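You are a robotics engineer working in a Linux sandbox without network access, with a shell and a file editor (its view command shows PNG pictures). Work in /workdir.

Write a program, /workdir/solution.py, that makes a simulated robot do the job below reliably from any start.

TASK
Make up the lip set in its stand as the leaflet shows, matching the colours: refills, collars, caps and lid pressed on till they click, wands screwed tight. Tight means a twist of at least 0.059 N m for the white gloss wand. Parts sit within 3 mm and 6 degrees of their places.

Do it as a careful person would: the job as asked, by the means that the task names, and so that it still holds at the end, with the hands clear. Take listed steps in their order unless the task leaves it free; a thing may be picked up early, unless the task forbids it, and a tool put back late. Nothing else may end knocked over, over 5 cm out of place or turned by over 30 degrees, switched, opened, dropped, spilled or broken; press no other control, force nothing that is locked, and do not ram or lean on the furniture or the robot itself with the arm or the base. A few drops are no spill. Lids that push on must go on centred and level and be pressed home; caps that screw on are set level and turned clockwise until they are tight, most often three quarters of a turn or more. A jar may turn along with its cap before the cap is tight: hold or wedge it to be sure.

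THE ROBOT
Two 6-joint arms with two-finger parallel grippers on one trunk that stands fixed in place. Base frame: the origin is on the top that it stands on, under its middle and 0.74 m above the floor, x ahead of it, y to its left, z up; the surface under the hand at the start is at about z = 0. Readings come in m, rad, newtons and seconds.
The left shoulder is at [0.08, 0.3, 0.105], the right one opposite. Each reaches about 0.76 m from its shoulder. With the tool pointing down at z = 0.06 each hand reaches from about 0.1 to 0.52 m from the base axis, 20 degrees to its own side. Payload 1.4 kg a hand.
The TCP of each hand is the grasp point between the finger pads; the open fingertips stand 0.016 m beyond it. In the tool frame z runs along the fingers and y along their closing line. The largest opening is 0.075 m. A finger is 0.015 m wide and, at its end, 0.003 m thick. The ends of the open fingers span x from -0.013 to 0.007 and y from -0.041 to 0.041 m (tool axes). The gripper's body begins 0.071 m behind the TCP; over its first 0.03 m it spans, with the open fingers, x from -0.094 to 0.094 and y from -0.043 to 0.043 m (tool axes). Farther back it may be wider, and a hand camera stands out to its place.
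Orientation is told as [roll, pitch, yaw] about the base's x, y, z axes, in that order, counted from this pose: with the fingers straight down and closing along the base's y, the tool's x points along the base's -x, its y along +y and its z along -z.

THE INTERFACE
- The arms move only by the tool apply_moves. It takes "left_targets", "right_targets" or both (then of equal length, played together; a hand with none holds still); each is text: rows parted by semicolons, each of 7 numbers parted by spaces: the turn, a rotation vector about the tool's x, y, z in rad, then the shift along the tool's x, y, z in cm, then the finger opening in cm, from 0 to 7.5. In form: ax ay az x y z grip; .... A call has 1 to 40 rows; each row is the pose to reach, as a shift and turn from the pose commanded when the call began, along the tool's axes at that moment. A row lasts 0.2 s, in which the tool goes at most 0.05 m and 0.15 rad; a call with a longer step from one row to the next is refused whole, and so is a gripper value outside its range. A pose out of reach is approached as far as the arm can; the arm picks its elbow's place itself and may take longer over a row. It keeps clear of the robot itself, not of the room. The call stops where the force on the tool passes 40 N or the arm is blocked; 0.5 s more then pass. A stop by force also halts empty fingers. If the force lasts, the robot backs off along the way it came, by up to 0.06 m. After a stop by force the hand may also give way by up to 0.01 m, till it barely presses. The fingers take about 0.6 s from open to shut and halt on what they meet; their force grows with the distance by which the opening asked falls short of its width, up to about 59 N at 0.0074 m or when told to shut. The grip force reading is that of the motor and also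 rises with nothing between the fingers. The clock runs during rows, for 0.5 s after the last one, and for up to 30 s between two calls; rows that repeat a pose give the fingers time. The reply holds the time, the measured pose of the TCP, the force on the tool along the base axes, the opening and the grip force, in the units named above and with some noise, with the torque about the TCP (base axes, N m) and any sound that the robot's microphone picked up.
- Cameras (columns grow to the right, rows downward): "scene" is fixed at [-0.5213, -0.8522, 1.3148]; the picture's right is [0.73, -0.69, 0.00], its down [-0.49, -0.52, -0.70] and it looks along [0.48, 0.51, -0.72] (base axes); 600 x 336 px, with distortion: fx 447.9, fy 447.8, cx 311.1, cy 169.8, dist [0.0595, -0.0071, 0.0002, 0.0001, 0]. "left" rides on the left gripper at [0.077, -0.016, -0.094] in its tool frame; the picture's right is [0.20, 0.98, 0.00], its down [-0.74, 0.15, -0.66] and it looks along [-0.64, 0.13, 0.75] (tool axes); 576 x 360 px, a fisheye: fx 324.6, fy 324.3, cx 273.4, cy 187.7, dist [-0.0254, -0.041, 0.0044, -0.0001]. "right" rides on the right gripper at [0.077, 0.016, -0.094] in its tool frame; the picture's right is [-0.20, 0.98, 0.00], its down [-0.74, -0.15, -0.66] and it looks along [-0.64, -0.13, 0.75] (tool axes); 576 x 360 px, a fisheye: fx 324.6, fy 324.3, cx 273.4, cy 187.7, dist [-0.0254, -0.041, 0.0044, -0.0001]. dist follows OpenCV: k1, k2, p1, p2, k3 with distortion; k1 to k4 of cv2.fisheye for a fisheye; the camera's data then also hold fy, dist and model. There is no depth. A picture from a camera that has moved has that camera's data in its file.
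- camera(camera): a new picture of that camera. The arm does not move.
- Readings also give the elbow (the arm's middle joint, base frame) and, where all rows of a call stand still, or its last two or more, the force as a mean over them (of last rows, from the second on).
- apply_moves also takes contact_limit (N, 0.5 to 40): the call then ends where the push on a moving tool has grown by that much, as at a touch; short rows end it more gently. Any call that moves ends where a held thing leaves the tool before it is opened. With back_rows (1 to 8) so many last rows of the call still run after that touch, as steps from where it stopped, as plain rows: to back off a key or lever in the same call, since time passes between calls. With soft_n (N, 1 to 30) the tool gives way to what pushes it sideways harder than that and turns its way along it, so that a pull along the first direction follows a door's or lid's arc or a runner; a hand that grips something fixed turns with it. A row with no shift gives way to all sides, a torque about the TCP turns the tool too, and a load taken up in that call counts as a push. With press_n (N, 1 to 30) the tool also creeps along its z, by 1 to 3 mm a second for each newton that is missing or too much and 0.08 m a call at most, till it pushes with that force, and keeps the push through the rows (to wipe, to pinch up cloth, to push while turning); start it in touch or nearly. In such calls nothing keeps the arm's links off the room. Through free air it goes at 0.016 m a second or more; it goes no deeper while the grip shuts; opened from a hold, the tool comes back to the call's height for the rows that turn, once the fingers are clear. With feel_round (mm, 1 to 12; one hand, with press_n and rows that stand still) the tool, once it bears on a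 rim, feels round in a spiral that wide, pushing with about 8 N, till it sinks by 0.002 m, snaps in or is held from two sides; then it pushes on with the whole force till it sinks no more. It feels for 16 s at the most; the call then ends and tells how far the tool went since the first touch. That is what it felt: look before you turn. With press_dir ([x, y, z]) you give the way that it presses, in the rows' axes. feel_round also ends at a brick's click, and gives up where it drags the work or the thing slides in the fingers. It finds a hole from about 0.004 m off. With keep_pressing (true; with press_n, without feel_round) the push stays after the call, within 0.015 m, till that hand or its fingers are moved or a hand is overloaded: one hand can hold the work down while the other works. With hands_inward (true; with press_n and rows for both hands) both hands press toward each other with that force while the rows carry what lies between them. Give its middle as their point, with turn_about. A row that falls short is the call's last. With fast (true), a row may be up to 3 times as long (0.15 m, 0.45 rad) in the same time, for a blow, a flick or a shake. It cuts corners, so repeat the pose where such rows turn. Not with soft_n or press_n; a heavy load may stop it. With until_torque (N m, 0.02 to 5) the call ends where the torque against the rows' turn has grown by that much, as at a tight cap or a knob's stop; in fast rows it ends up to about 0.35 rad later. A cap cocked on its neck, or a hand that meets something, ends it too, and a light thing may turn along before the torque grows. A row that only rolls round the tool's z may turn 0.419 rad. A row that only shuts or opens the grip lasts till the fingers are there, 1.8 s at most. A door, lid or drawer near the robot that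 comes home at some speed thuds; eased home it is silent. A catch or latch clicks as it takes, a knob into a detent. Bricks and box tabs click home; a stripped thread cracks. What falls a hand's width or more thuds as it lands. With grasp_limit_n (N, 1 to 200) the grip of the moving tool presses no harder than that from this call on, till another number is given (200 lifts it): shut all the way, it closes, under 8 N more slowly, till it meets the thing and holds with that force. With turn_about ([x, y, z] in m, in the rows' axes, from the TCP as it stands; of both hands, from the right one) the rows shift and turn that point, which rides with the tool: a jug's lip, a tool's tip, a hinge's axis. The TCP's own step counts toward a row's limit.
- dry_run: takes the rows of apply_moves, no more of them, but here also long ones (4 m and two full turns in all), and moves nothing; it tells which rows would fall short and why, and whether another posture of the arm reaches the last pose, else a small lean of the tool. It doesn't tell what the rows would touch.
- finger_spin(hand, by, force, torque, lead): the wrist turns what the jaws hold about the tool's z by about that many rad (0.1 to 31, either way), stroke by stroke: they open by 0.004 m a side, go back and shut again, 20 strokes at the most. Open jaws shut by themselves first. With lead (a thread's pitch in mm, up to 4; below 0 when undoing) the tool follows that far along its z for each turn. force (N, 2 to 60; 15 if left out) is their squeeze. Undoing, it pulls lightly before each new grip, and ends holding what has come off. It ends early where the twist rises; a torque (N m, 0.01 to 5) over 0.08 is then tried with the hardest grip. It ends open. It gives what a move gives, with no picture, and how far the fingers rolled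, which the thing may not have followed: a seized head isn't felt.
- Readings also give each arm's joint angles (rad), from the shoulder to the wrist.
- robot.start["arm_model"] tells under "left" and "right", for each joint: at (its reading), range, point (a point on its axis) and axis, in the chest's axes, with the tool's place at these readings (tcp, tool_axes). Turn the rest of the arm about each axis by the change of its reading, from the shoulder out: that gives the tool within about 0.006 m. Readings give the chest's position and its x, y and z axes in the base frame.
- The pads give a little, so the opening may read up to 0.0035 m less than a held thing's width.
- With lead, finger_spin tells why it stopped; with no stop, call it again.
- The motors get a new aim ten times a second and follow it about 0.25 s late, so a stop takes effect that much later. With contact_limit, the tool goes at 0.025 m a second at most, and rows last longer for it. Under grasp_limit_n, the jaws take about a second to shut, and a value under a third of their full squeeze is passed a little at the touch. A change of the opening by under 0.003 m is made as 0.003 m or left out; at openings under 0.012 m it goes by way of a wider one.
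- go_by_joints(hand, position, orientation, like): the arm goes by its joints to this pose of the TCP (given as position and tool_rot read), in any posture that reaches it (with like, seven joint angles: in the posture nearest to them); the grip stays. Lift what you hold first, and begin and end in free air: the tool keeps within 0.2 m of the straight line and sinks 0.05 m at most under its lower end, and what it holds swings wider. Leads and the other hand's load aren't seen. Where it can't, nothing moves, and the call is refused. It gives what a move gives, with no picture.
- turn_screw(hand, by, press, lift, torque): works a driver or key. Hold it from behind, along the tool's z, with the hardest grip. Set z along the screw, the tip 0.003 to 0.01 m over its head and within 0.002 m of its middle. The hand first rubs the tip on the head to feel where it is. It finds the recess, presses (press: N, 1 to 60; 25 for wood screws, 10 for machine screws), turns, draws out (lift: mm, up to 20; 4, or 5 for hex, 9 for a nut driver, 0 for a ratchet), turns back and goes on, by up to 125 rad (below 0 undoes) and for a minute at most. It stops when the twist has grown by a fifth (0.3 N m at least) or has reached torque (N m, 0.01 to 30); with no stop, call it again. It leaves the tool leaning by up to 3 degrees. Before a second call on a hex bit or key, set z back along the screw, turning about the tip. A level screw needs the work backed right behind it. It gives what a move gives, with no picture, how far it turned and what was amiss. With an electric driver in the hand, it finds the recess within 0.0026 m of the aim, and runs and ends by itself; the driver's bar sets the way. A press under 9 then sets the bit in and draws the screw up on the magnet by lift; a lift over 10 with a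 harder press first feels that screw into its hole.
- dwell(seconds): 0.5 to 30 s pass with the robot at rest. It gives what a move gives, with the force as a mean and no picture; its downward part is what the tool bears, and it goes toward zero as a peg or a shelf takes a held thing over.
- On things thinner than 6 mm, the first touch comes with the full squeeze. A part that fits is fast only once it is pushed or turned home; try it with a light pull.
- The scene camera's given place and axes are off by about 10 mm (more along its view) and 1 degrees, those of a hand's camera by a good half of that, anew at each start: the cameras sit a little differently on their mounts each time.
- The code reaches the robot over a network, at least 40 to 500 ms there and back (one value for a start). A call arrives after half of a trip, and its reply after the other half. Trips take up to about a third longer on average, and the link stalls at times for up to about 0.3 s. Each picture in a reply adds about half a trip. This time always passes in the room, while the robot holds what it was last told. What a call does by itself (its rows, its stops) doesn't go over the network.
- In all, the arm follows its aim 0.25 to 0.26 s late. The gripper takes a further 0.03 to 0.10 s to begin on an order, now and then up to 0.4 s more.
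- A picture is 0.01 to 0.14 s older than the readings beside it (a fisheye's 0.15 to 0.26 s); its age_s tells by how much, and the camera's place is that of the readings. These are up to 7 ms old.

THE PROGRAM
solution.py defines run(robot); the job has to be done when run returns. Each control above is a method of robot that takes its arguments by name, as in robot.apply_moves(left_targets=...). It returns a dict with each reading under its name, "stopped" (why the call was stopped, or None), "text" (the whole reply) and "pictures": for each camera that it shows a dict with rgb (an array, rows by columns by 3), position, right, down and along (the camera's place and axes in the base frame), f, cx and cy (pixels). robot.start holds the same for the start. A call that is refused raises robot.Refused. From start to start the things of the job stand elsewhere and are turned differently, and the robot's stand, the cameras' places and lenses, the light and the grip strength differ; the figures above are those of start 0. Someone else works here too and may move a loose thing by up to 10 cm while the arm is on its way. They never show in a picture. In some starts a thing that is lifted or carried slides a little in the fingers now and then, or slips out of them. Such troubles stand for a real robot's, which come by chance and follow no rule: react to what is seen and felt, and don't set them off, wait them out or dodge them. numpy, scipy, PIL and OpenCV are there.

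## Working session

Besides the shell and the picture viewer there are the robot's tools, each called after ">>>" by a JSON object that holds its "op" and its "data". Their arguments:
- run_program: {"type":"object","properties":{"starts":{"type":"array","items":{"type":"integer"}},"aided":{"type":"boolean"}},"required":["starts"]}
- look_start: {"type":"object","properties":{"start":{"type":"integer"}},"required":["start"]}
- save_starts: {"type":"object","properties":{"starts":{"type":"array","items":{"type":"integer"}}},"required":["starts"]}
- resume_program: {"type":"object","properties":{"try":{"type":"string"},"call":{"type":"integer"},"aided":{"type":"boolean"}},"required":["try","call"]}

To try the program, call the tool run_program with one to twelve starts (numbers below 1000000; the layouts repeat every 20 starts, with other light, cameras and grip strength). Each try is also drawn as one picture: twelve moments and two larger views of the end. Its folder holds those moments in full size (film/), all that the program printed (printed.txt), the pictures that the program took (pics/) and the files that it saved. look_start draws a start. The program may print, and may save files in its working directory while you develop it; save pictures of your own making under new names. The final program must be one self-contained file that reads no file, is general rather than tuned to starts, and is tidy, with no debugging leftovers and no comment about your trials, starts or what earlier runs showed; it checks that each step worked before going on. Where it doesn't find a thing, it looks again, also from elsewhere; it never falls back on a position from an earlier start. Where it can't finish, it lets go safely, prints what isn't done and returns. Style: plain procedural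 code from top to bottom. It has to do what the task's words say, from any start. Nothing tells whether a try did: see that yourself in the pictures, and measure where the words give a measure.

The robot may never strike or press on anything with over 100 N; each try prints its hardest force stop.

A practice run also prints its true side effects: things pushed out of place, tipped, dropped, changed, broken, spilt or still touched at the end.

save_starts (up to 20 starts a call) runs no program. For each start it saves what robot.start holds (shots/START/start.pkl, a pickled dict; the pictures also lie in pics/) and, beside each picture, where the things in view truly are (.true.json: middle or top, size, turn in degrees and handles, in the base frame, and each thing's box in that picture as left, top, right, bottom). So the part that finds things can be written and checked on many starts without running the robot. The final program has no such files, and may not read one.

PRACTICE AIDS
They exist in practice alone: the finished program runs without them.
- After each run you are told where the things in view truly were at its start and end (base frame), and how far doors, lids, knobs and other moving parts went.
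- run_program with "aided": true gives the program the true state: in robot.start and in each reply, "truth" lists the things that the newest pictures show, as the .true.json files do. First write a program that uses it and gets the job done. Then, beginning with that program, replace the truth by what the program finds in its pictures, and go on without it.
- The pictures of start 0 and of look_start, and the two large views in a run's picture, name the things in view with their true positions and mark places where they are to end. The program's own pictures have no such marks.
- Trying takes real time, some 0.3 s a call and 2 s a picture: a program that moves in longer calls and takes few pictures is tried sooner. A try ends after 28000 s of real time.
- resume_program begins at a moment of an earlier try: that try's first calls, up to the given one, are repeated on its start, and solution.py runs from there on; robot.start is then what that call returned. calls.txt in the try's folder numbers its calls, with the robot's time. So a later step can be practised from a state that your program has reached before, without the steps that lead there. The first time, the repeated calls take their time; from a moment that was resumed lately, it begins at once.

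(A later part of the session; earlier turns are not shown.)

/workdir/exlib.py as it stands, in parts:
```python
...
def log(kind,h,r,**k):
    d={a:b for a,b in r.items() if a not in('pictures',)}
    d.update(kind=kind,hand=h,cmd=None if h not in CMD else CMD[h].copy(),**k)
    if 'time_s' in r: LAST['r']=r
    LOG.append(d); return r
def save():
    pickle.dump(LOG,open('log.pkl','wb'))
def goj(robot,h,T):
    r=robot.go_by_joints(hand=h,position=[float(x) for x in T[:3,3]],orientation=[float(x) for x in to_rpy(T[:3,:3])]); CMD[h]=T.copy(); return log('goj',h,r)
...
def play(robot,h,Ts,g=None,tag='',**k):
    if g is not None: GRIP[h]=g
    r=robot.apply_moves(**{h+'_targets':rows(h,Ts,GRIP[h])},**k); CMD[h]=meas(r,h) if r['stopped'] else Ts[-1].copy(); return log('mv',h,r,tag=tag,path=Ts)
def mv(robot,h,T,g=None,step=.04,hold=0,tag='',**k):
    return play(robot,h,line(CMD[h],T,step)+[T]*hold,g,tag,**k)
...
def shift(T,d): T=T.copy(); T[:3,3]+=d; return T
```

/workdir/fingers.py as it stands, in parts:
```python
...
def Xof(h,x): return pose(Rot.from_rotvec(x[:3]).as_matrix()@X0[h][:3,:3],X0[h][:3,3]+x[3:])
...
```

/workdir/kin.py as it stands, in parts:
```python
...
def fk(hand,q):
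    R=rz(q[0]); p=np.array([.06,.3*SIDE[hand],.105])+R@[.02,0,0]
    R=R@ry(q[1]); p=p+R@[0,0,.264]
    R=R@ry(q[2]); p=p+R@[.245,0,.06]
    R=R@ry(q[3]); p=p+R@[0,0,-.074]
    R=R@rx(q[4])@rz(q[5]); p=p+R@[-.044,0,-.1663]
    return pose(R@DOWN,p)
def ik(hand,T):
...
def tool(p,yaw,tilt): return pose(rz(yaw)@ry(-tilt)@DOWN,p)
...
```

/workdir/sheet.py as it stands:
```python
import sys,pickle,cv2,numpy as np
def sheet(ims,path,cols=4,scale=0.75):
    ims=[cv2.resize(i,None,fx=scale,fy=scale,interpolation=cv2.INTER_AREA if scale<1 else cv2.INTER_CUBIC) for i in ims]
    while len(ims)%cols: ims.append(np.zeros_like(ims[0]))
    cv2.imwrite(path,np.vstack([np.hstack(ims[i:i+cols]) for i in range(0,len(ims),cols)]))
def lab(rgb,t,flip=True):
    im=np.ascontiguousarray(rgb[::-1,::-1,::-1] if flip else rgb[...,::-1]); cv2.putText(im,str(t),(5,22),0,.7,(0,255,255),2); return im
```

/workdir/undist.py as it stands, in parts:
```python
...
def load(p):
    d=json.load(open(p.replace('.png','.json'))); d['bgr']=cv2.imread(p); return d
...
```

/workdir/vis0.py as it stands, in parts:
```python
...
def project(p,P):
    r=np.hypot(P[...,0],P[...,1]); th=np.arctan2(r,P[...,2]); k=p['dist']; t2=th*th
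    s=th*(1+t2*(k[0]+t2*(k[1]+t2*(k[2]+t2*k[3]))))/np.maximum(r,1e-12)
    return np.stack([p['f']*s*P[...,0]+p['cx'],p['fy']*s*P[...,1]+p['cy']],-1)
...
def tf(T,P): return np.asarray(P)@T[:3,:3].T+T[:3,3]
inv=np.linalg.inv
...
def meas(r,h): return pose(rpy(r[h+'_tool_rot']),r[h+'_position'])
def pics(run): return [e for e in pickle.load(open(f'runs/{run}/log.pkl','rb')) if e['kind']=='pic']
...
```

>>> {"op": "run_program", "data": {"starts": [0,3,10]}}

```text
start 0: the program ran to its end; ended at 213 s after 171 calls; force stops 0; side effects: none; picture: runs/008_start0/film.png
truly, at the start (base frame, m): stone lip set stand middle [0.313, -0.052, 0.015], turned -30.0 degrees; red lipstick case middle [0.275, 0.141, 0.026], turned 92.0 degrees; pink lipstick case middle [0.271, 0.265, 0.026], turned 92.0 degrees; purple lipstick case middle [0.273, 0.203, 0.026], turned 92.0 degrees; orange gloss tube middle [0.334, -0.303, 0.044], turned 95.0 degrees; brown gloss tube middle [0.339, -0.365, 0.044], turned 95.0 degrees; teal gloss tube middle [0.328, -0.241, 0.044], turned 95.0 degrees; green balm pot middle [0.294, 0.322, 0.02], turned 92.0 degrees; red lipstick refill middle [0.343, 0.205, 0.029], turned 92.0 degrees; gold lipstick cap middle [0.411, 0.269, 0.032], turned 92.0 degrees; pink lipstick refill middle [0.345, 0.143, 0.029], turned 92.0 degrees; gold lipstick cap middle [0.413, 0.207, 0.032], turned 92.0 degrees; purple lipstick refill middle [0.341, 0.267, 0.029], turned 92.0 degrees; gold lipstick cap middle [0.415, 0.145, 0.032], turned 92.0 degrees; gold gloss collar middle [0.259, -0.247, 0.01], turned 95.0 degrees; white gloss wand middle [0.4, -0.235, 0.05], turned 95.0 degrees
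truly, at the end (base frame, m): stone lip set stand middle [0.313, -0.052, 0.015], turned -30.0 degrees; red lipstick case middle [0.275, 0.141, 0.026], turned 92.0 degrees; pink lipstick case middle [0.271, 0.265, 0.026], turned 92.0 degrees; purple lipstick case middle [0.273, 0.203, 0.026], turned 92.0 degrees; orange gloss tube middle [0.334, -0.303, 0.044], turned 95.0 degrees; brown gloss tube middle [0.339, -0.365, 0.044], turned 95.0 degrees; teal gloss tube middle [0.328, -0.241, 0.044], turned 95.0 degrees; green balm pot middle [0.294, 0.322, 0.02], turned 92.0 degrees; red lipstick refill middle [0.343, 0.205, 0.029], turned 92.0 degrees; gold lipstick cap middle [0.411, 0.269, 0.032], turned 92.0 degrees; pink lipstick refill middle [0.345, 0.143, 0.029], turned 92.0 degrees; gold lipstick cap middle [0.413, 0.207, 0.032], turned 92.0 degrees; purple lipstick refill middle [0.341, 0.267, 0.029], turned 92.0 degrees; gold lipstick cap middle [0.415, 0.145, 0.032], turned 92.0 degrees; gold gloss collar middle [0.259, -0.247, 0.01], turned 95.0 degrees; white gloss wand middle [0.4, -0.235, 0.05], turned 95.0 degrees
t 30.210240364074707
0 1 3.5:-1.0 4.5:-0.5 5.5:-0.4 6.5:0.5 7.5:0.5 8.5:1.3 9.5:1.5 10.5:0.9 11.5:3.9 12.5:3.9 13.5:4.2 14.5:4.5 15.5:4.5 16.5:4.9 dw 5.8
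0 -1 -2.0:-3.0 -3.0:-3.0 -4.0:-4.2 -5.0:-4.8 -6.0:-4.8 -7.0:-5.6 -8.0:-5.8 -9.0:-5.5 -10.0:-5.5 -11.0:-4.5 -12.0:-5.1 -13.0:-5.5 -14.0:-5.7 -15.0:-6.1 dw -7.8
1 1 14.0:0.3 15.0:2.0 16.0:2.3 17.0:2.6 18.0:2.6 19.0:2.8 20.0:3.6 21.0:1.5 22.0:1.8 23.0:2.1 24.0:2.3 25.0:2.3 26.0:6.9 27.0:14.0 dw 13.5
1 -1 -23.0:0.0 -24.0:0.4 -25.0:-1.3 -26.0:-1.1 -27.0:-1.6 -28.0:-1.2 -29.0:-2.8 -30.0:-2.8 -31.0:-2.8 -32.0:-3.3 -33.0:-3.0 -34.0:-11.0 -35.0:-11.0 -36.0:-11.0 dw -12.3
2 1 6.0:0.1 7.0:0.2 8.0:0.2 9.0:1.2 10.0:1.5 11.0:2.3 12.0:3.3 13.0:4.3 14.0:4.1 15.0:4.8 16.0:5.0 17.0:4.0 18.0:4.9 19.0:5.8 dw 11.3
2 -1 -14.0:-1.0 -15.0:-1.5 -16.0:-1.8 -17.0:-5.1 -18.0:-5.1 -19.0:-4.7 -20.0:-5.4 -21.0:-5.8 -22.0:-7.5 -23.0:-5.0 -24.0:-5.8 -25.0:-6.6 -26.0:-6.9 -27.0:-7.8 dw -8.8
3 1 11.0:0.0 12.0:0.0 13.0:0.0 14.0:-0.1 15.0:4.6 16.0:6.6 17.0:7.0 18.0:7.0 19.0:7.0 20.0:7.0 21.0:7.0 22.0:6.9 23.0:6.9 24.0:13.5 dw 13.3
3 -1 -12.0:0.2 -13.0:0.3 -14.0:0.4 -15.0:-8.3 -16.0:-8.1 -17.0:-8.1 -18.0:-8.1 -19.0:-8.1 -20.0:-9.8 -21.0:-9.8 -22.0:-9.8 -23.0:-12.2 -24.0:-12.1 -25.0:-17.6 dw -20.2
4 1 12.0:2.0 13.0:2.0 14.0:2.1 15.0:2.0 16.0:3.7 17.0:3.7 18.0:3.7 19.0:3.7 20.0:4.0 21.0:8.1 22.0:9.1 23.0:8.9 24.0:8.9 25.0:8.9 dw 8.8
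4 -1 -12.0:-2.0 -13.0:-3.0 -14.0:-2.8 -15.0:-2.8 -16.0:-2.8 -17.0:-2.8 -18.0:-2.8 -19.0:-9.0 -20.0:-9.3 -21.0:-9.0 -22.0:-9.0 -23.0:-9.0 -24.0:-16.1 -25.0:-16.2 dw -16.2
t 145.87904977798462 212.8

start 3: the program ran to its end; ended at 181 s after 171 calls; force stops 0; side effects: none; picture: runs/008_start3/film.png
truly, at the start (base frame, m): stone lip set stand middle [0.309, 0.024, 0.015], turned -10.0 degrees; red lipstick case middle [0.264, 0.196, 0.026], turned 93.0 degrees; pink lipstick case middle [0.258, 0.32, 0.026], turned 93.0 degrees; purple lipstick case middle [0.261, 0.258, 0.026], turned 93.0 degrees; orange gloss tube middle [0.338, -0.267, 0.044], turned 83.0 degrees; brown gloss tube middle [0.33, -0.329, 0.044], turned 83.0 degrees; teal gloss tube middle [0.346, -0.206, 0.044], turned 83.0 degrees; green balm pot middle [0.281, 0.378, 0.02], turned 93.0 degrees; red lipstick refill middle [0.331, 0.261, 0.029], turned 93.0 degrees; gold lipstick cap middle [0.398, 0.326, 0.032], turned 93.0 degrees; pink lipstick refill middle [0.334, 0.199, 0.029], turned 93.0 degrees; gold lipstick cap middle [0.401, 0.264, 0.032], turned 93.0 degrees; purple lipstick refill middle [0.328, 0.323, 0.029], turned 93.0 degrees; gold lipstick cap middle [0.404, 0.202, 0.032], turned 93.0 degrees; gold gloss collar middle [0.277, -0.197, 0.01], turned 83.0 degrees; white gloss wand middle [0.417, -0.215, 0.05], turned 83.0 degrees
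truly, at the end (base frame, m): stone lip set stand middle [0.309, 0.024, 0.015], turned -10.0 degrees; red lipstick case middle [0.264, 0.196, 0.026], turned 93.0 degrees; pink lipstick case middle [0.258, 0.32, 0.026], turned 93.0 degrees; purple lipstick case middle [0.261, 0.258, 0.026], turned 93.0 degrees; orange gloss tube middle [0.338, -0.267, 0.044], turned 83.0 degrees; brown gloss tube middle [0.33, -0.329, 0.044], turned 83.0 degrees; teal gloss tube middle [0.346, -0.206, 0.044], turned 83.0 degrees; green balm pot middle [0.281, 0.378, 0.02], turned 93.0 degrees; red lipstick refill middle [0.331, 0.261, 0.029], turned 93.0 degrees; gold lipstick cap middle [0.398, 0.326, 0.032], turned 93.0 degrees; pink lipstick refill middle [0.334, 0.199, 0.029], turned 93.0 degrees; gold lipstick cap middle [0.401, 0.264, 0.032], turned 93.0 degrees; purple lipstick refill middle [0.328, 0.323, 0.029], turned 93.0 degrees; gold lipstick cap middle [0.404, 0.202, 0.032], turned 93.0 degrees; gold gloss collar middle [0.277, -0.197, 0.01], turned 83.0 degrees; white gloss wand middle [0.417, -0.215, 0.05], turned 83.0 degrees
t 27.67722797393799
0 1 3.5:-0.2 4.5:-0.2 5.5:-0.5 6.5:-0.4 7.5:-0.2 8.5:-0.5 9.5:0.0 10.5:3.3 11.5:3.5 12.5:4.6 13.5:9.4 14.5:9.9 15.5:10.1 16.5:10.7 dw 11.0
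0 -1 -2.0:-4.0 -3.0:-3.5 -4.0:-4.4 -5.0:-4.5 -6.0:-5.8 -7.0:-5.8 -8.0:-5.8 -9.0:-5.4 -10.0:-5.4 -11.0:-5.8 -12.0:-6.0 -13.0:-6.0 -14.0:-6.2 -15.0:-10.0 dw -10.8
1 1 14.0:1.6 15.0:1.3 16.0:1.2 17.0:1.5 18.0:1.6 19.0:1.8 20.0:1.8 21.0:2.4 22.0:2.2 23.0:2.2 24.0:2.2 25.0:11.5 26.0:11.5 27.0:11.5 dw 12.4
1 -1 -23.0:-2.2 -24.0:-2.2 -25.0:-1.9 -26.0:-1.8 -27.0:-1.8 -28.0:-1.8 -29.0:-3.8 -30.0:-3.6 -31.0:-6.3 -32.0:-9.4 -33.0:-8.9 -34.0:-8.7 -35.0:-12.1 -36.0:-12.0 dw -12.9
2 1 6.0:0.3 7.0:1.1 8.0:1.3 9.0:2.0 10.0:1.3 11.0:-0.4 12.0:0.0 13.0:-0.8 14.0:3.5 15.0:4.6 16.0:5.1 17.0:3.8 18.0:4.2 19.0:4.9 dw 6.5
2 -1 -14.0:1.2 -15.0:0.0 -16.0:-0.6 -17.0:-1.7 -18.0:-2.1 -19.0:-3.1 -20.0:-3.5 -21.0:-3.0 -22.0:-4.6 -23.0:-5.3 -24.0:-6.4 -25.0:-4.8 -26.0:-5.2 -27.0:-5.9 dw -8.9
3 1 11.0:-0.7 12.0:-0.7 13.0:-0.7 14.0:-0.7 15.0:3.4 16.0:5.1 17.0:5.1 18.0:5.1 19.0:5.1 20.0:5.0 21.0:5.0 22.0:4.9 23.0:4.9 24.0:4.9 dw 7.0
3 -1 -12.0:-1.1 -13.0:-1.1 -14.0:-1.1 -15.0:-1.1 -16.0:-1.0 -17.0:-1.0 -18.0:-0.6 -19.0:-0.5 -20.0:-7.3 -21.0:-9.4 -22.0:-8.2 -23.0:-9.8 -24.0:-9.3 -25.0:-9.3 dw -9.2
4 1 12.0:3.2 13.0:3.1 14.0:3.0 15.0:3.0 16.0:2.9 17.0:3.2 18.0:3.2 19.0:6.1 20.0:6.0 21.0:6.0 22.0:5.9 23.0:5.8 24.0:12.0 25.0:12.0 dw 12.0
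4 -1 -12.0:-4.1 -13.0:-4.0 -14.0:-4.3 -15.0:-4.2 -16.0:-4.2 -17.0:-4.0 -18.0:-4.2 -19.0:-4.2 -20.0:-4.2 -21.0:-9.3 -22.0:-12.2 -23.0:-12.0 -24.0:-11.9 -25.0:-13.1 dw -13.1
t 137.4502546787262 181.2

start 10: the program ran to its end; ended at 177 s after 171 calls; force stops 0; side effects: none; picture: runs/008_start10/film.png
truly, at the start (base frame, m): stone lip set stand middle [0.247, 0.023, 0.015], turned -173.0 degrees; red lipstick case middle [0.208, 0.173, 0.026], turned 89.0 degrees; pink lipstick case middle [0.209, 0.297, 0.026], turned 89.0 degrees; purple lipstick case middle [0.209, 0.235, 0.026], turned 89.0 degrees; orange gloss tube middle [0.286, -0.25, 0.044], turned 84.0 degrees; brown gloss tube middle [0.279, -0.312, 0.044], turned 84.0 degrees; teal gloss tube middle [0.292, -0.189, 0.044], turned 84.0 degrees; green balm pot middle [0.235, 0.354, 0.02], turned 89.0 degrees; red lipstick refill middle [0.279, 0.234, 0.029], turned 89.0 degrees; gold lipstick cap middle [0.349, 0.296, 0.032], turned 89.0 degrees; pink lipstick refill middle [0.278, 0.172, 0.029], turned 89.0 degrees; gold lipstick cap middle [0.349, 0.234, 0.032], turned 89.0 degrees; purple lipstick refill middle [0.279, 0.296, 0.029], turned 89.0 degrees; gold lipstick cap middle [0.348, 0.172, 0.032], turned 89.0 degrees; white gloss wand middle [0.364, -0.196, 0.05], turned 84.0 degrees; gold gloss collar middle [0.216, -0.243, 0.01], turned 84.0 degrees
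truly, at the end (base frame, m): stone lip set stand middle [0.194, 0.043, 0.015], turned -174.0 degrees; red lipstick case middle [0.208, 0.173, 0.026], turned 89.0 degrees; pink lipstick case middle [0.209, 0.297, 0.026], turned 89.0 degrees; purple lipstick case middle [0.209, 0.235, 0.026], turned 89.0 degrees; orange gloss tube middle [0.286, -0.25, 0.044], turned 84.0 degrees; brown gloss tube middle [0.279, -0.312, 0.044], turned 84.0 degrees; teal gloss tube middle [0.292, -0.189, 0.044], turned 84.0 degrees; green balm pot middle [0.235, 0.354, 0.02], turned 89.0 degrees; red lipstick refill middle [0.279, 0.234, 0.029], turned 89.0 degrees; gold lipstick cap middle [0.349, 0.296, 0.032], turned 89.0 degrees; pink lipstick refill middle [0.278, 0.172, 0.029], turned 89.0 degrees; gold lipstick cap middle [0.349, 0.234, 0.032], turned 89.0 degrees; purple lipstick refill middle [0.279, 0.296, 0.029], turned 89.0 degrees; gold lipstick cap middle [0.348, 0.172, 0.032], turned 89.0 degrees; gold gloss collar middle [0.223, -0.181, 0.01], turned 84.0 degrees; white gloss wand middle [0.364, -0.196, 0.05], turned 84.0 degrees
t 28.24688744544983
0 1 3.5:-0.9 4.5:-0.7 5.5:-0.3 6.5:-0.0 7.5:-0.1 8.5:0.8 9.5:0.8 10.5:1.1 11.5:1.1 12.5:1.8 13.5:2.0 14.5:2.1 15.5:2.8 16.5:3.0 dw 3.4
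0 -1 -2.0:-2.7 -3.0:-4.8 -4.0:-5.3 -5.0:-5.4 -6.0:-5.2 -7.0:-4.5 -8.0:-5.2 -9.0:-6.1 -10.0:-6.2 -11.0:-6.2 -12.0:-6.4 -13.0:-5.6 -14.0:-5.8 -15.0:-6.2 dw -6.9
1 1 14.0:-0.4 15.0:1.8 16.0:0.7 17.0:3.3 18.0:3.7 19.0:3.6 20.0:3.7 21.0:4.0 22.0:3.9 23.0:3.9 24.0:3.9 25.0:6.6 26.0:6.9 27.0:6.7 dw 6.5
1 -1 -23.0:-1.5 -24.0:-3.1 -25.0:-2.9 -26.0:-3.3 -27.0:-3.4 -28.0:-3.3 -29.0:-4.0 -30.0:-3.7 -31.0:-2.8 -32.0:-2.6 -33.0:-6.6 -34.0:-7.5 -35.0:-7.1 -36.0:-7.1 dw -8.6
2 1 6.0:-0.7 7.0:0.3 8.0:0.4 9.0:1.0 10.0:1.0 11.0:1.3 12.0:0.3 13.0:1.0 14.0:1.5 15.0:6.0 16.0:6.9 17.0:7.9 18.0:7.4 19.0:7.4 dw 8.6
2 -1 -14.0:-1.6 -15.0:-2.1 -16.0:-1.4 -17.0:-1.7 -18.0:-2.5 -19.0:-3.4 -20.0:-9.3 -21.0:-10.1 -22.0:-10.5 -23.0:-10.1 -24.0:-10.8 -25.0:-11.6 -26.0:-11.3 -27.0:-11.7 dw -13.5
3 1 11.0:-0.1 12.0:-0.1 13.0:-0.2 14.0:-0.1 15.0:-0.2 16.0:-2.0 17.0:8.6 18.0:8.2 19.0:8.2 20.0:8.3 21.0:8.6 22.0:8.2 23.0:8.2 24.0:8.1 dw 10.5
3 -1 -12.0:-1.2 -13.0:-1.1 -14.0:-1.1 -15.0:-1.1 -16.0:-0.7 -17.0:-10.4 -18.0:-10.1 -19.0:-10.5 -20.0:-10.5 -21.0:-10.5 -22.0:-9.2 -23.0:-9.2 -24.0:-8.8 -25.0:-13.2 dw -13.1
4 1 12.0:4.2 13.0:4.2 14.0:4.2 15.0:4.2 16.0:4.1 17.0:4.1 18.0:8.9 19.0:11.0 20.0:11.0 21.0:11.3 22.0:11.2 23.0:9.8 24.0:11.0 25.0:11.0 dw 11.0
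4 -1 -12.0:-4.2 -13.0:-4.2 -14.0:-4.2 -15.0:-4.1 -16.0:-4.2 -17.0:-3.9 -18.0:-3.9 -19.0:-3.9 -20.0:-8.8 -21.0:-10.9 -22.0:-11.2 -23.0:-11.2 -24.0:-11.0 -25.0:-11.0 dw -11.0
t 130.64719915390015 176.8
```

```bash
cd /workdir && python - <<'E'
from vis0 import *
from sheet import *
P=pics('008_start3')
sheet([lab((255*(e['pic']['rgb']/255.)**.6).astype(np.uint8),i) for i,e in enumerate(P)],'v/a.png',3,1.1)
import glob
sheet([lab(pickle.load(open(f'shots/{s}/start.pkl','rb'))['pictures']['left']['rgb'],s) for s in range(20)],'v/b.png',5,.66)
E
```

```text
(no output)
```

View /workdir/v/a.png

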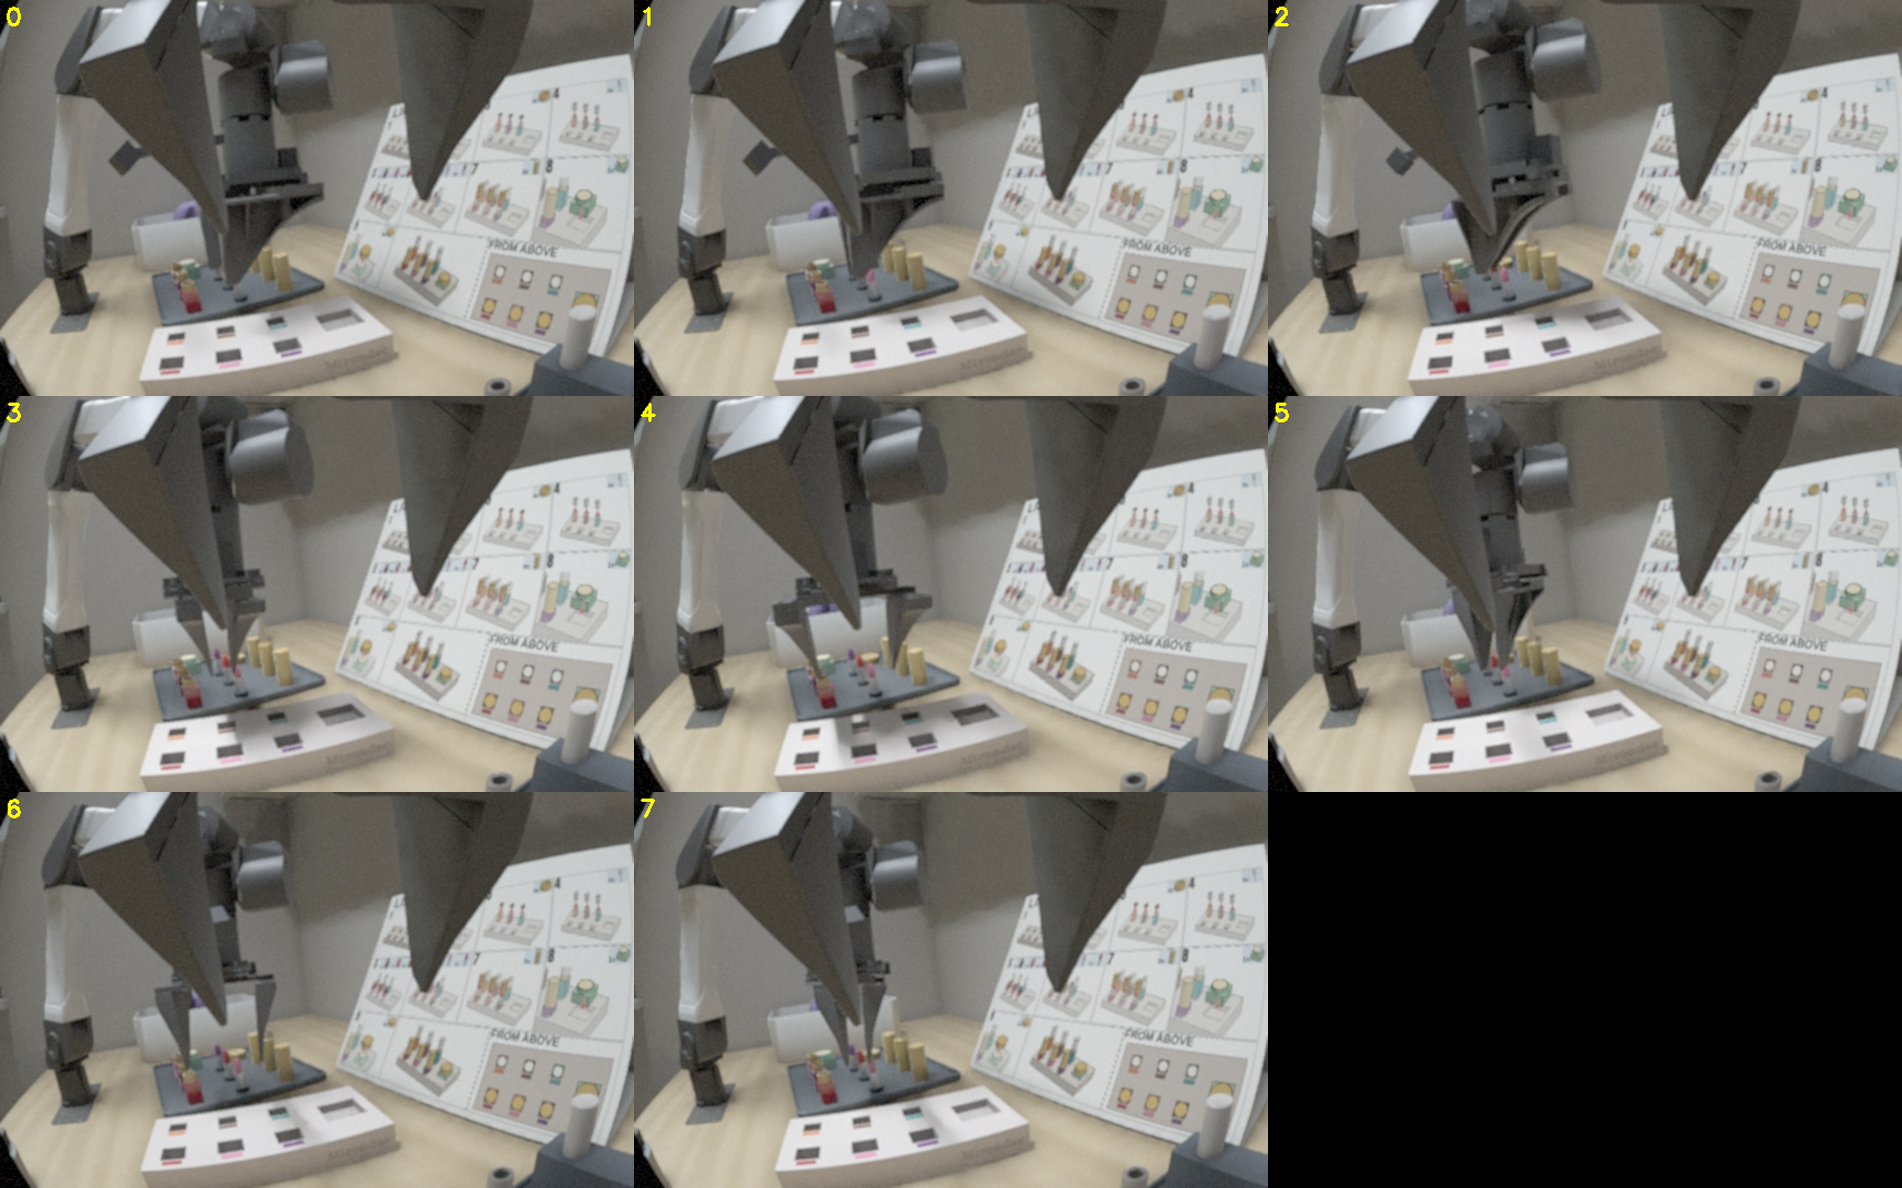

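View /workdir/v/b.png

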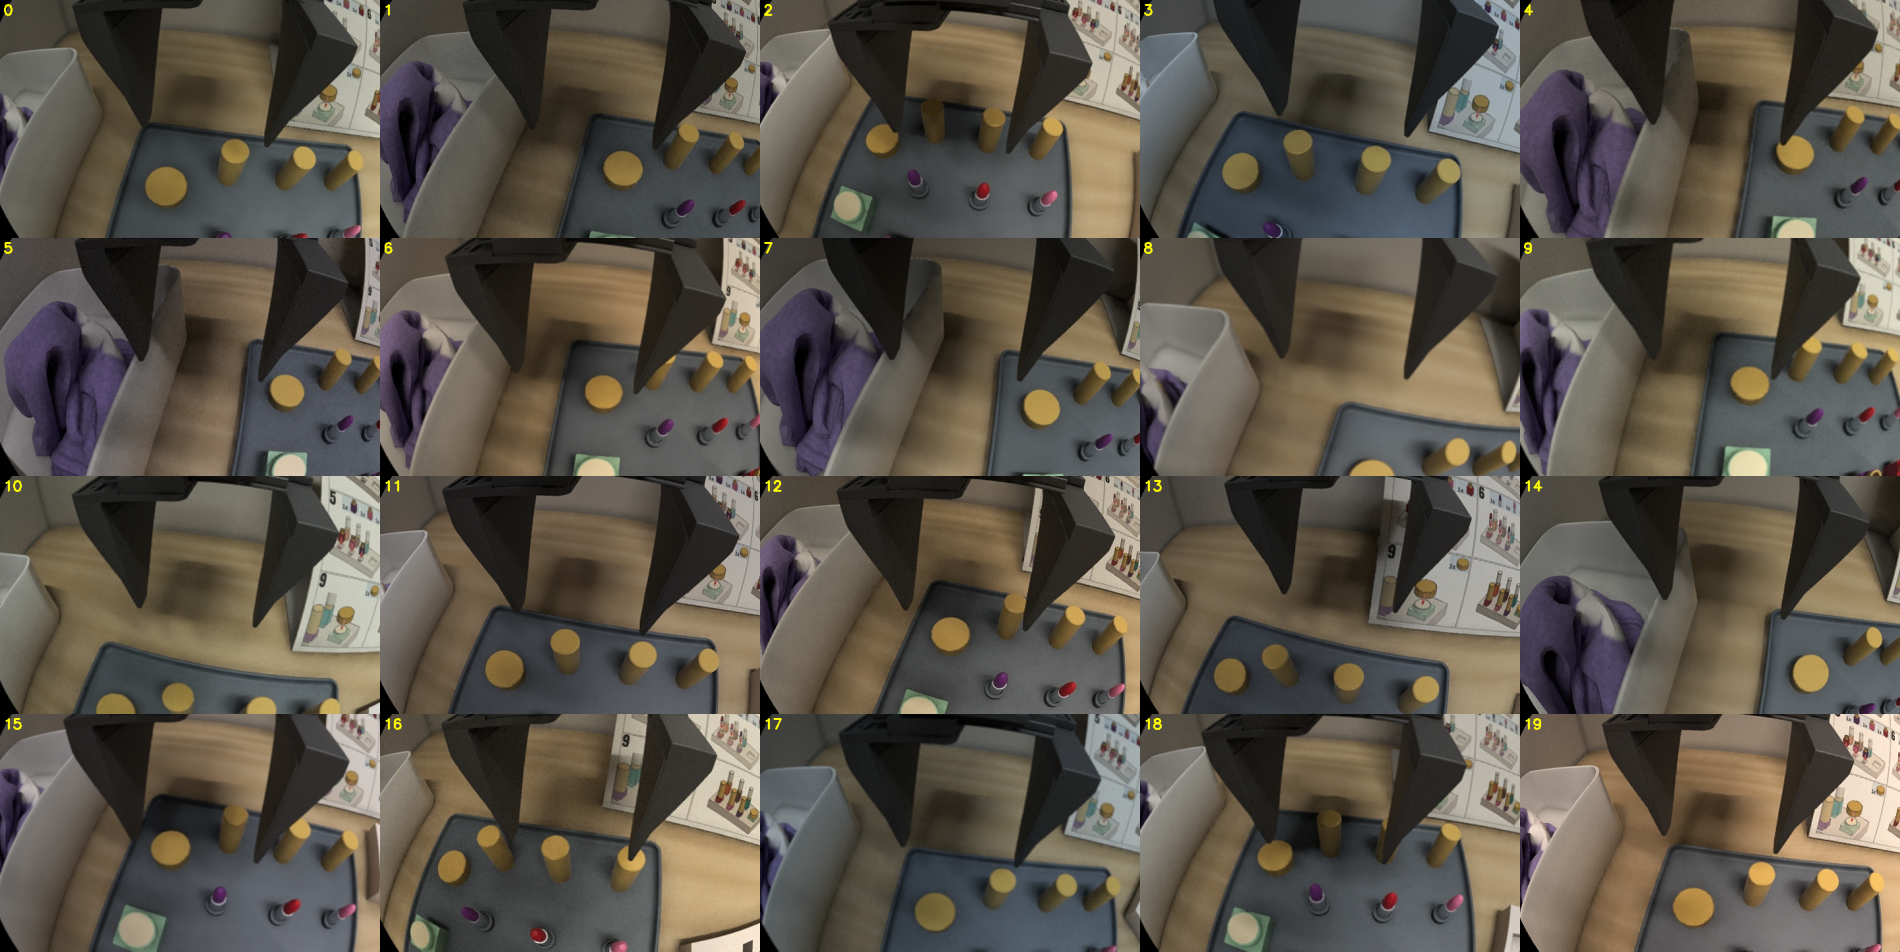

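```bash
cd /workdir && cat > an5.py <<'E'
from vis0 import *
from fingers import Xof
V,CF=pickle.load(open('fingers.pkl','rb'))
ims=[]
for run,s,i,pl in [('008_start0',0,1,'xz'),('008_start0',0,3,'yz'),('008_start0',0,4,'yz'),('008_start10',10,1,'xz'),('008_start10',10,7,'yz'),('008_start10',10,6,'yz')]:
    e=pics(run)[i]; p=e['pic']; C=meas(e['reading'],'right')@Xof('right',CF[2*s+1]); T=meas(e['reading'],'left')
    a,z=np.meshgrid(np.arange(-.15,.15,.0005),np.arange(-.24,.06,.0005))
    P=np.stack([-a,0*a,z] if pl=='xz' else [0*a-.03,a,z],-1)
    uv=project(p,tf(inv(C)@T,P)).astype(np.float32); im=cv2.remap((255*(p['rgb'][...,::-1]/255.)**.55).astype(np.uint8),uv[...,0],uv[...,1],cv2.INTER_CUBIC)
    for u in range(-140,150,20):
        for v in range(-240,60,20): cv2.circle(im,(2*(u+150),2*(v+240)),3 if u==0 or v==0 else 1,(0,255,255),-1)
    ims.append(im)
cv2.imwrite('v/a.png',np.vstack([np.hstack(ims[:3]),np.hstack(ims[3:])]))
E
python an5.py
```

```text
(no output)
```

View /workdir/v/a.png

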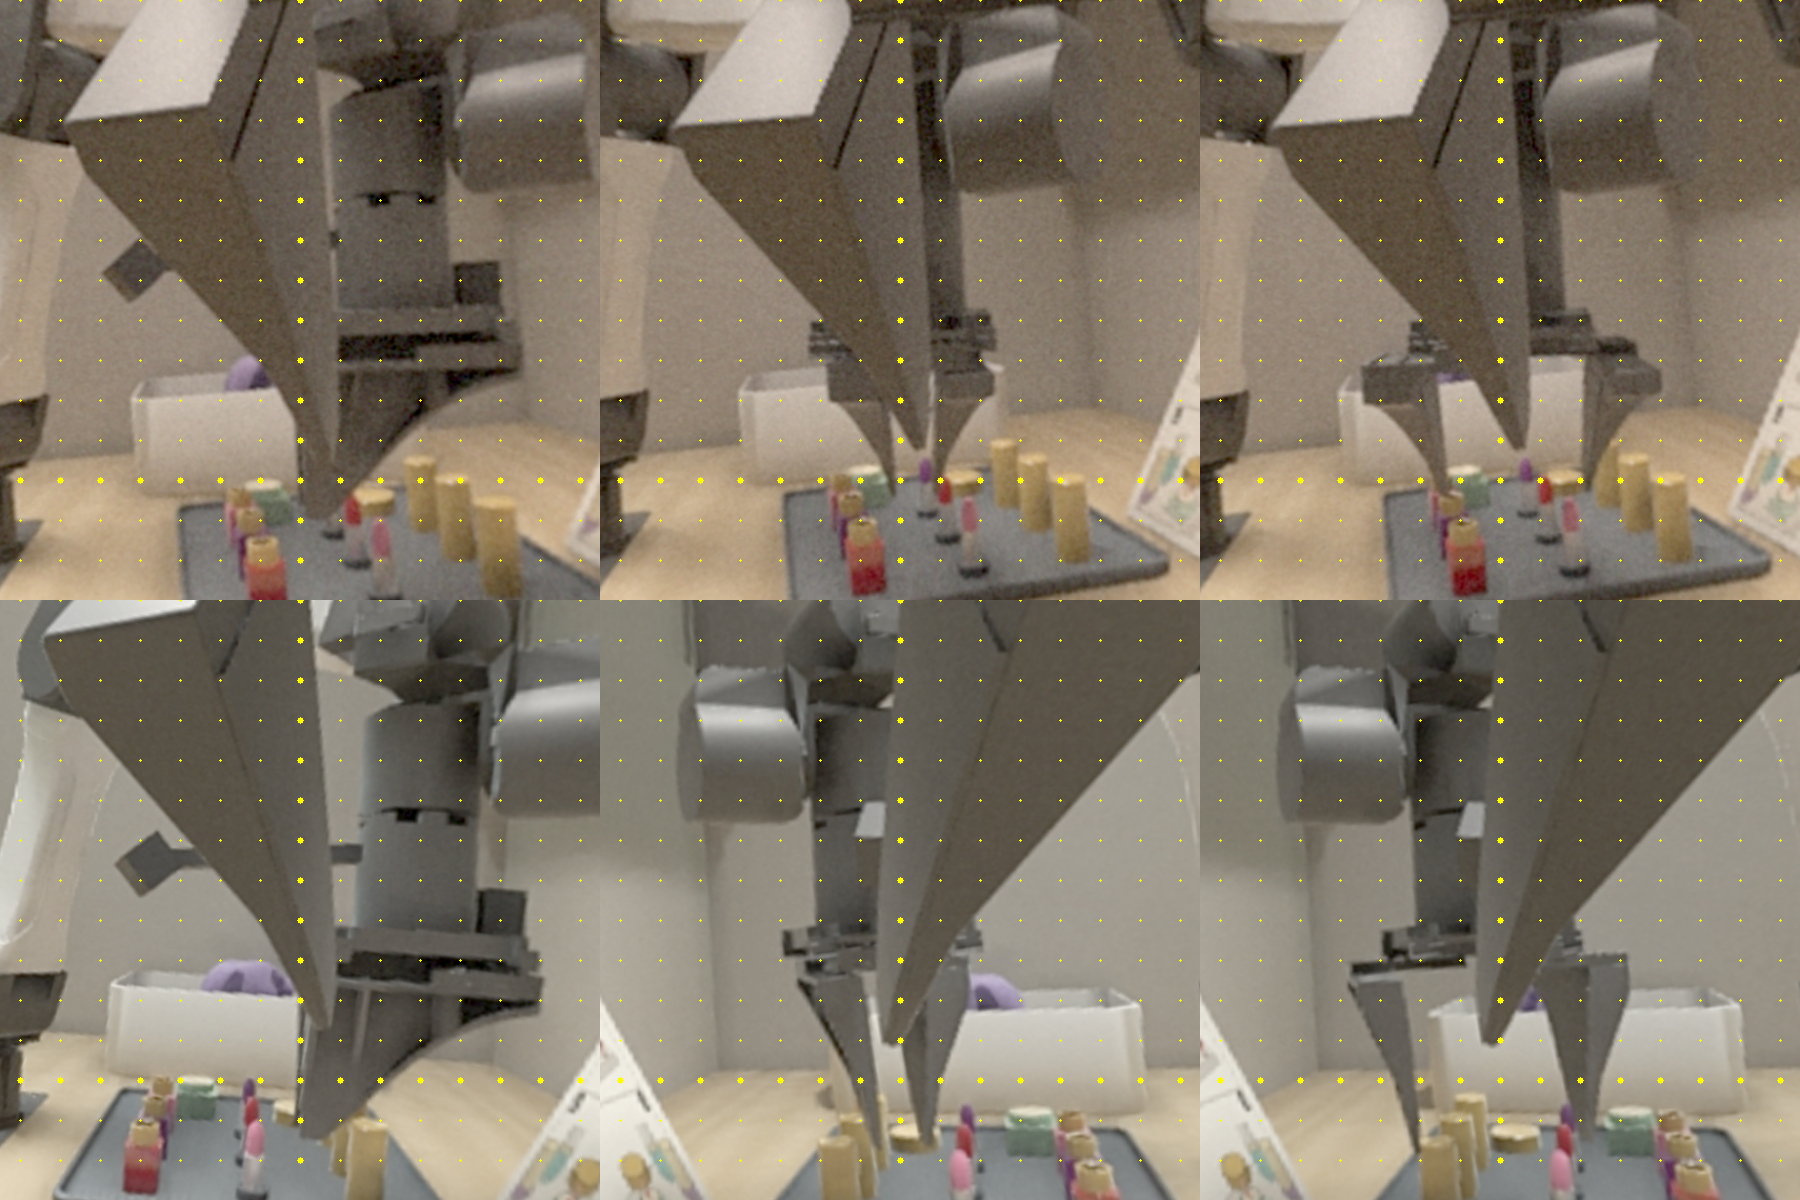

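```bash
cd /workdir && cat > e5.py <<'E'
BP=np.array([.0075,.018,.010,.015,.016,.02]); BM=np.array([.006,.027,.018,.016,.016,.02])
def run(robot):
  try:
    np.set_printoptions(precision=1,suppress=True,linewidth=200)
    h='right'
    T=tool([.33,-.1,.13],np.radians(40),np.radians(10))
    goj(robot,h,T); mv(robot,h,T,hold=3)
    q=lambda: ik(h,meas(LAST['r'],h)); mid=(BP-BM)/2; B=(BP+BM)/2
    q0=q(); play(robot,h,[fk(h,q0+mid)]); out=[]
    for k in range(10):
        log('dwell',h,robot.dwell(seconds=.5)); out.append((q()-q0)*1e3)
    print('rest',np.array(out).T)
    rng=np.random.default_rng(1); S=np.array([1,-1,1,1,1,1])
    for name,seq in [('runup',[-2,-2,-1,0,1,1,1,0]),('runup fast',[-2,-2,1,1,0]),('dither',[1.6,-1.5,1.4,-1.3,1.2,-1.1,1,-.9,.8,-.7,0]),('dither2',list(np.repeat([1.5,-1.35,1.2,-1.1,1,-.9,.8],2))+[0]),('pulse',[-2,-2,0,1.6,0])]:
        out=[]
        for k in range(10):
            t=q0+rng.uniform(-.003,.003,6)
            play(robot,h,[fk(h,t+mid+a*B*S) for a in seq],tag=name); out.append((q()-t)*1e3)
        print(name,'mean',np.mean(out,0),'std',np.std(out,0)); print(np.array(out).T)
    # stiffness: press the shut fingers on the table
    mv(robot,h,tool([.2,-.14,.08],np.radians(45),0),0,hold=2)
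    mv(robot,h,tool([.17,-.17,.04],np.radians(45),0),0,hold=2)
    A=CMD[h].copy()
    for d in range(0,80,5):
        r=mv(robot,h,shift(A,[0,0,-d*1e-3]),hold=2,tag='press'); print(d,np.array(r[h+'_position'])*1e3,r[h+'_mean force'],r[h+'_moment'],(ik(h,CMD[h])-q())*1e3)
        if r['stopped'] or abs(r[h+'_mean force'][2])>22: break
    mv(robot,h,A)
  finally: save()
E
cat kin.py exlib.py e5.py > solution.py
```

```text
(no output)
```

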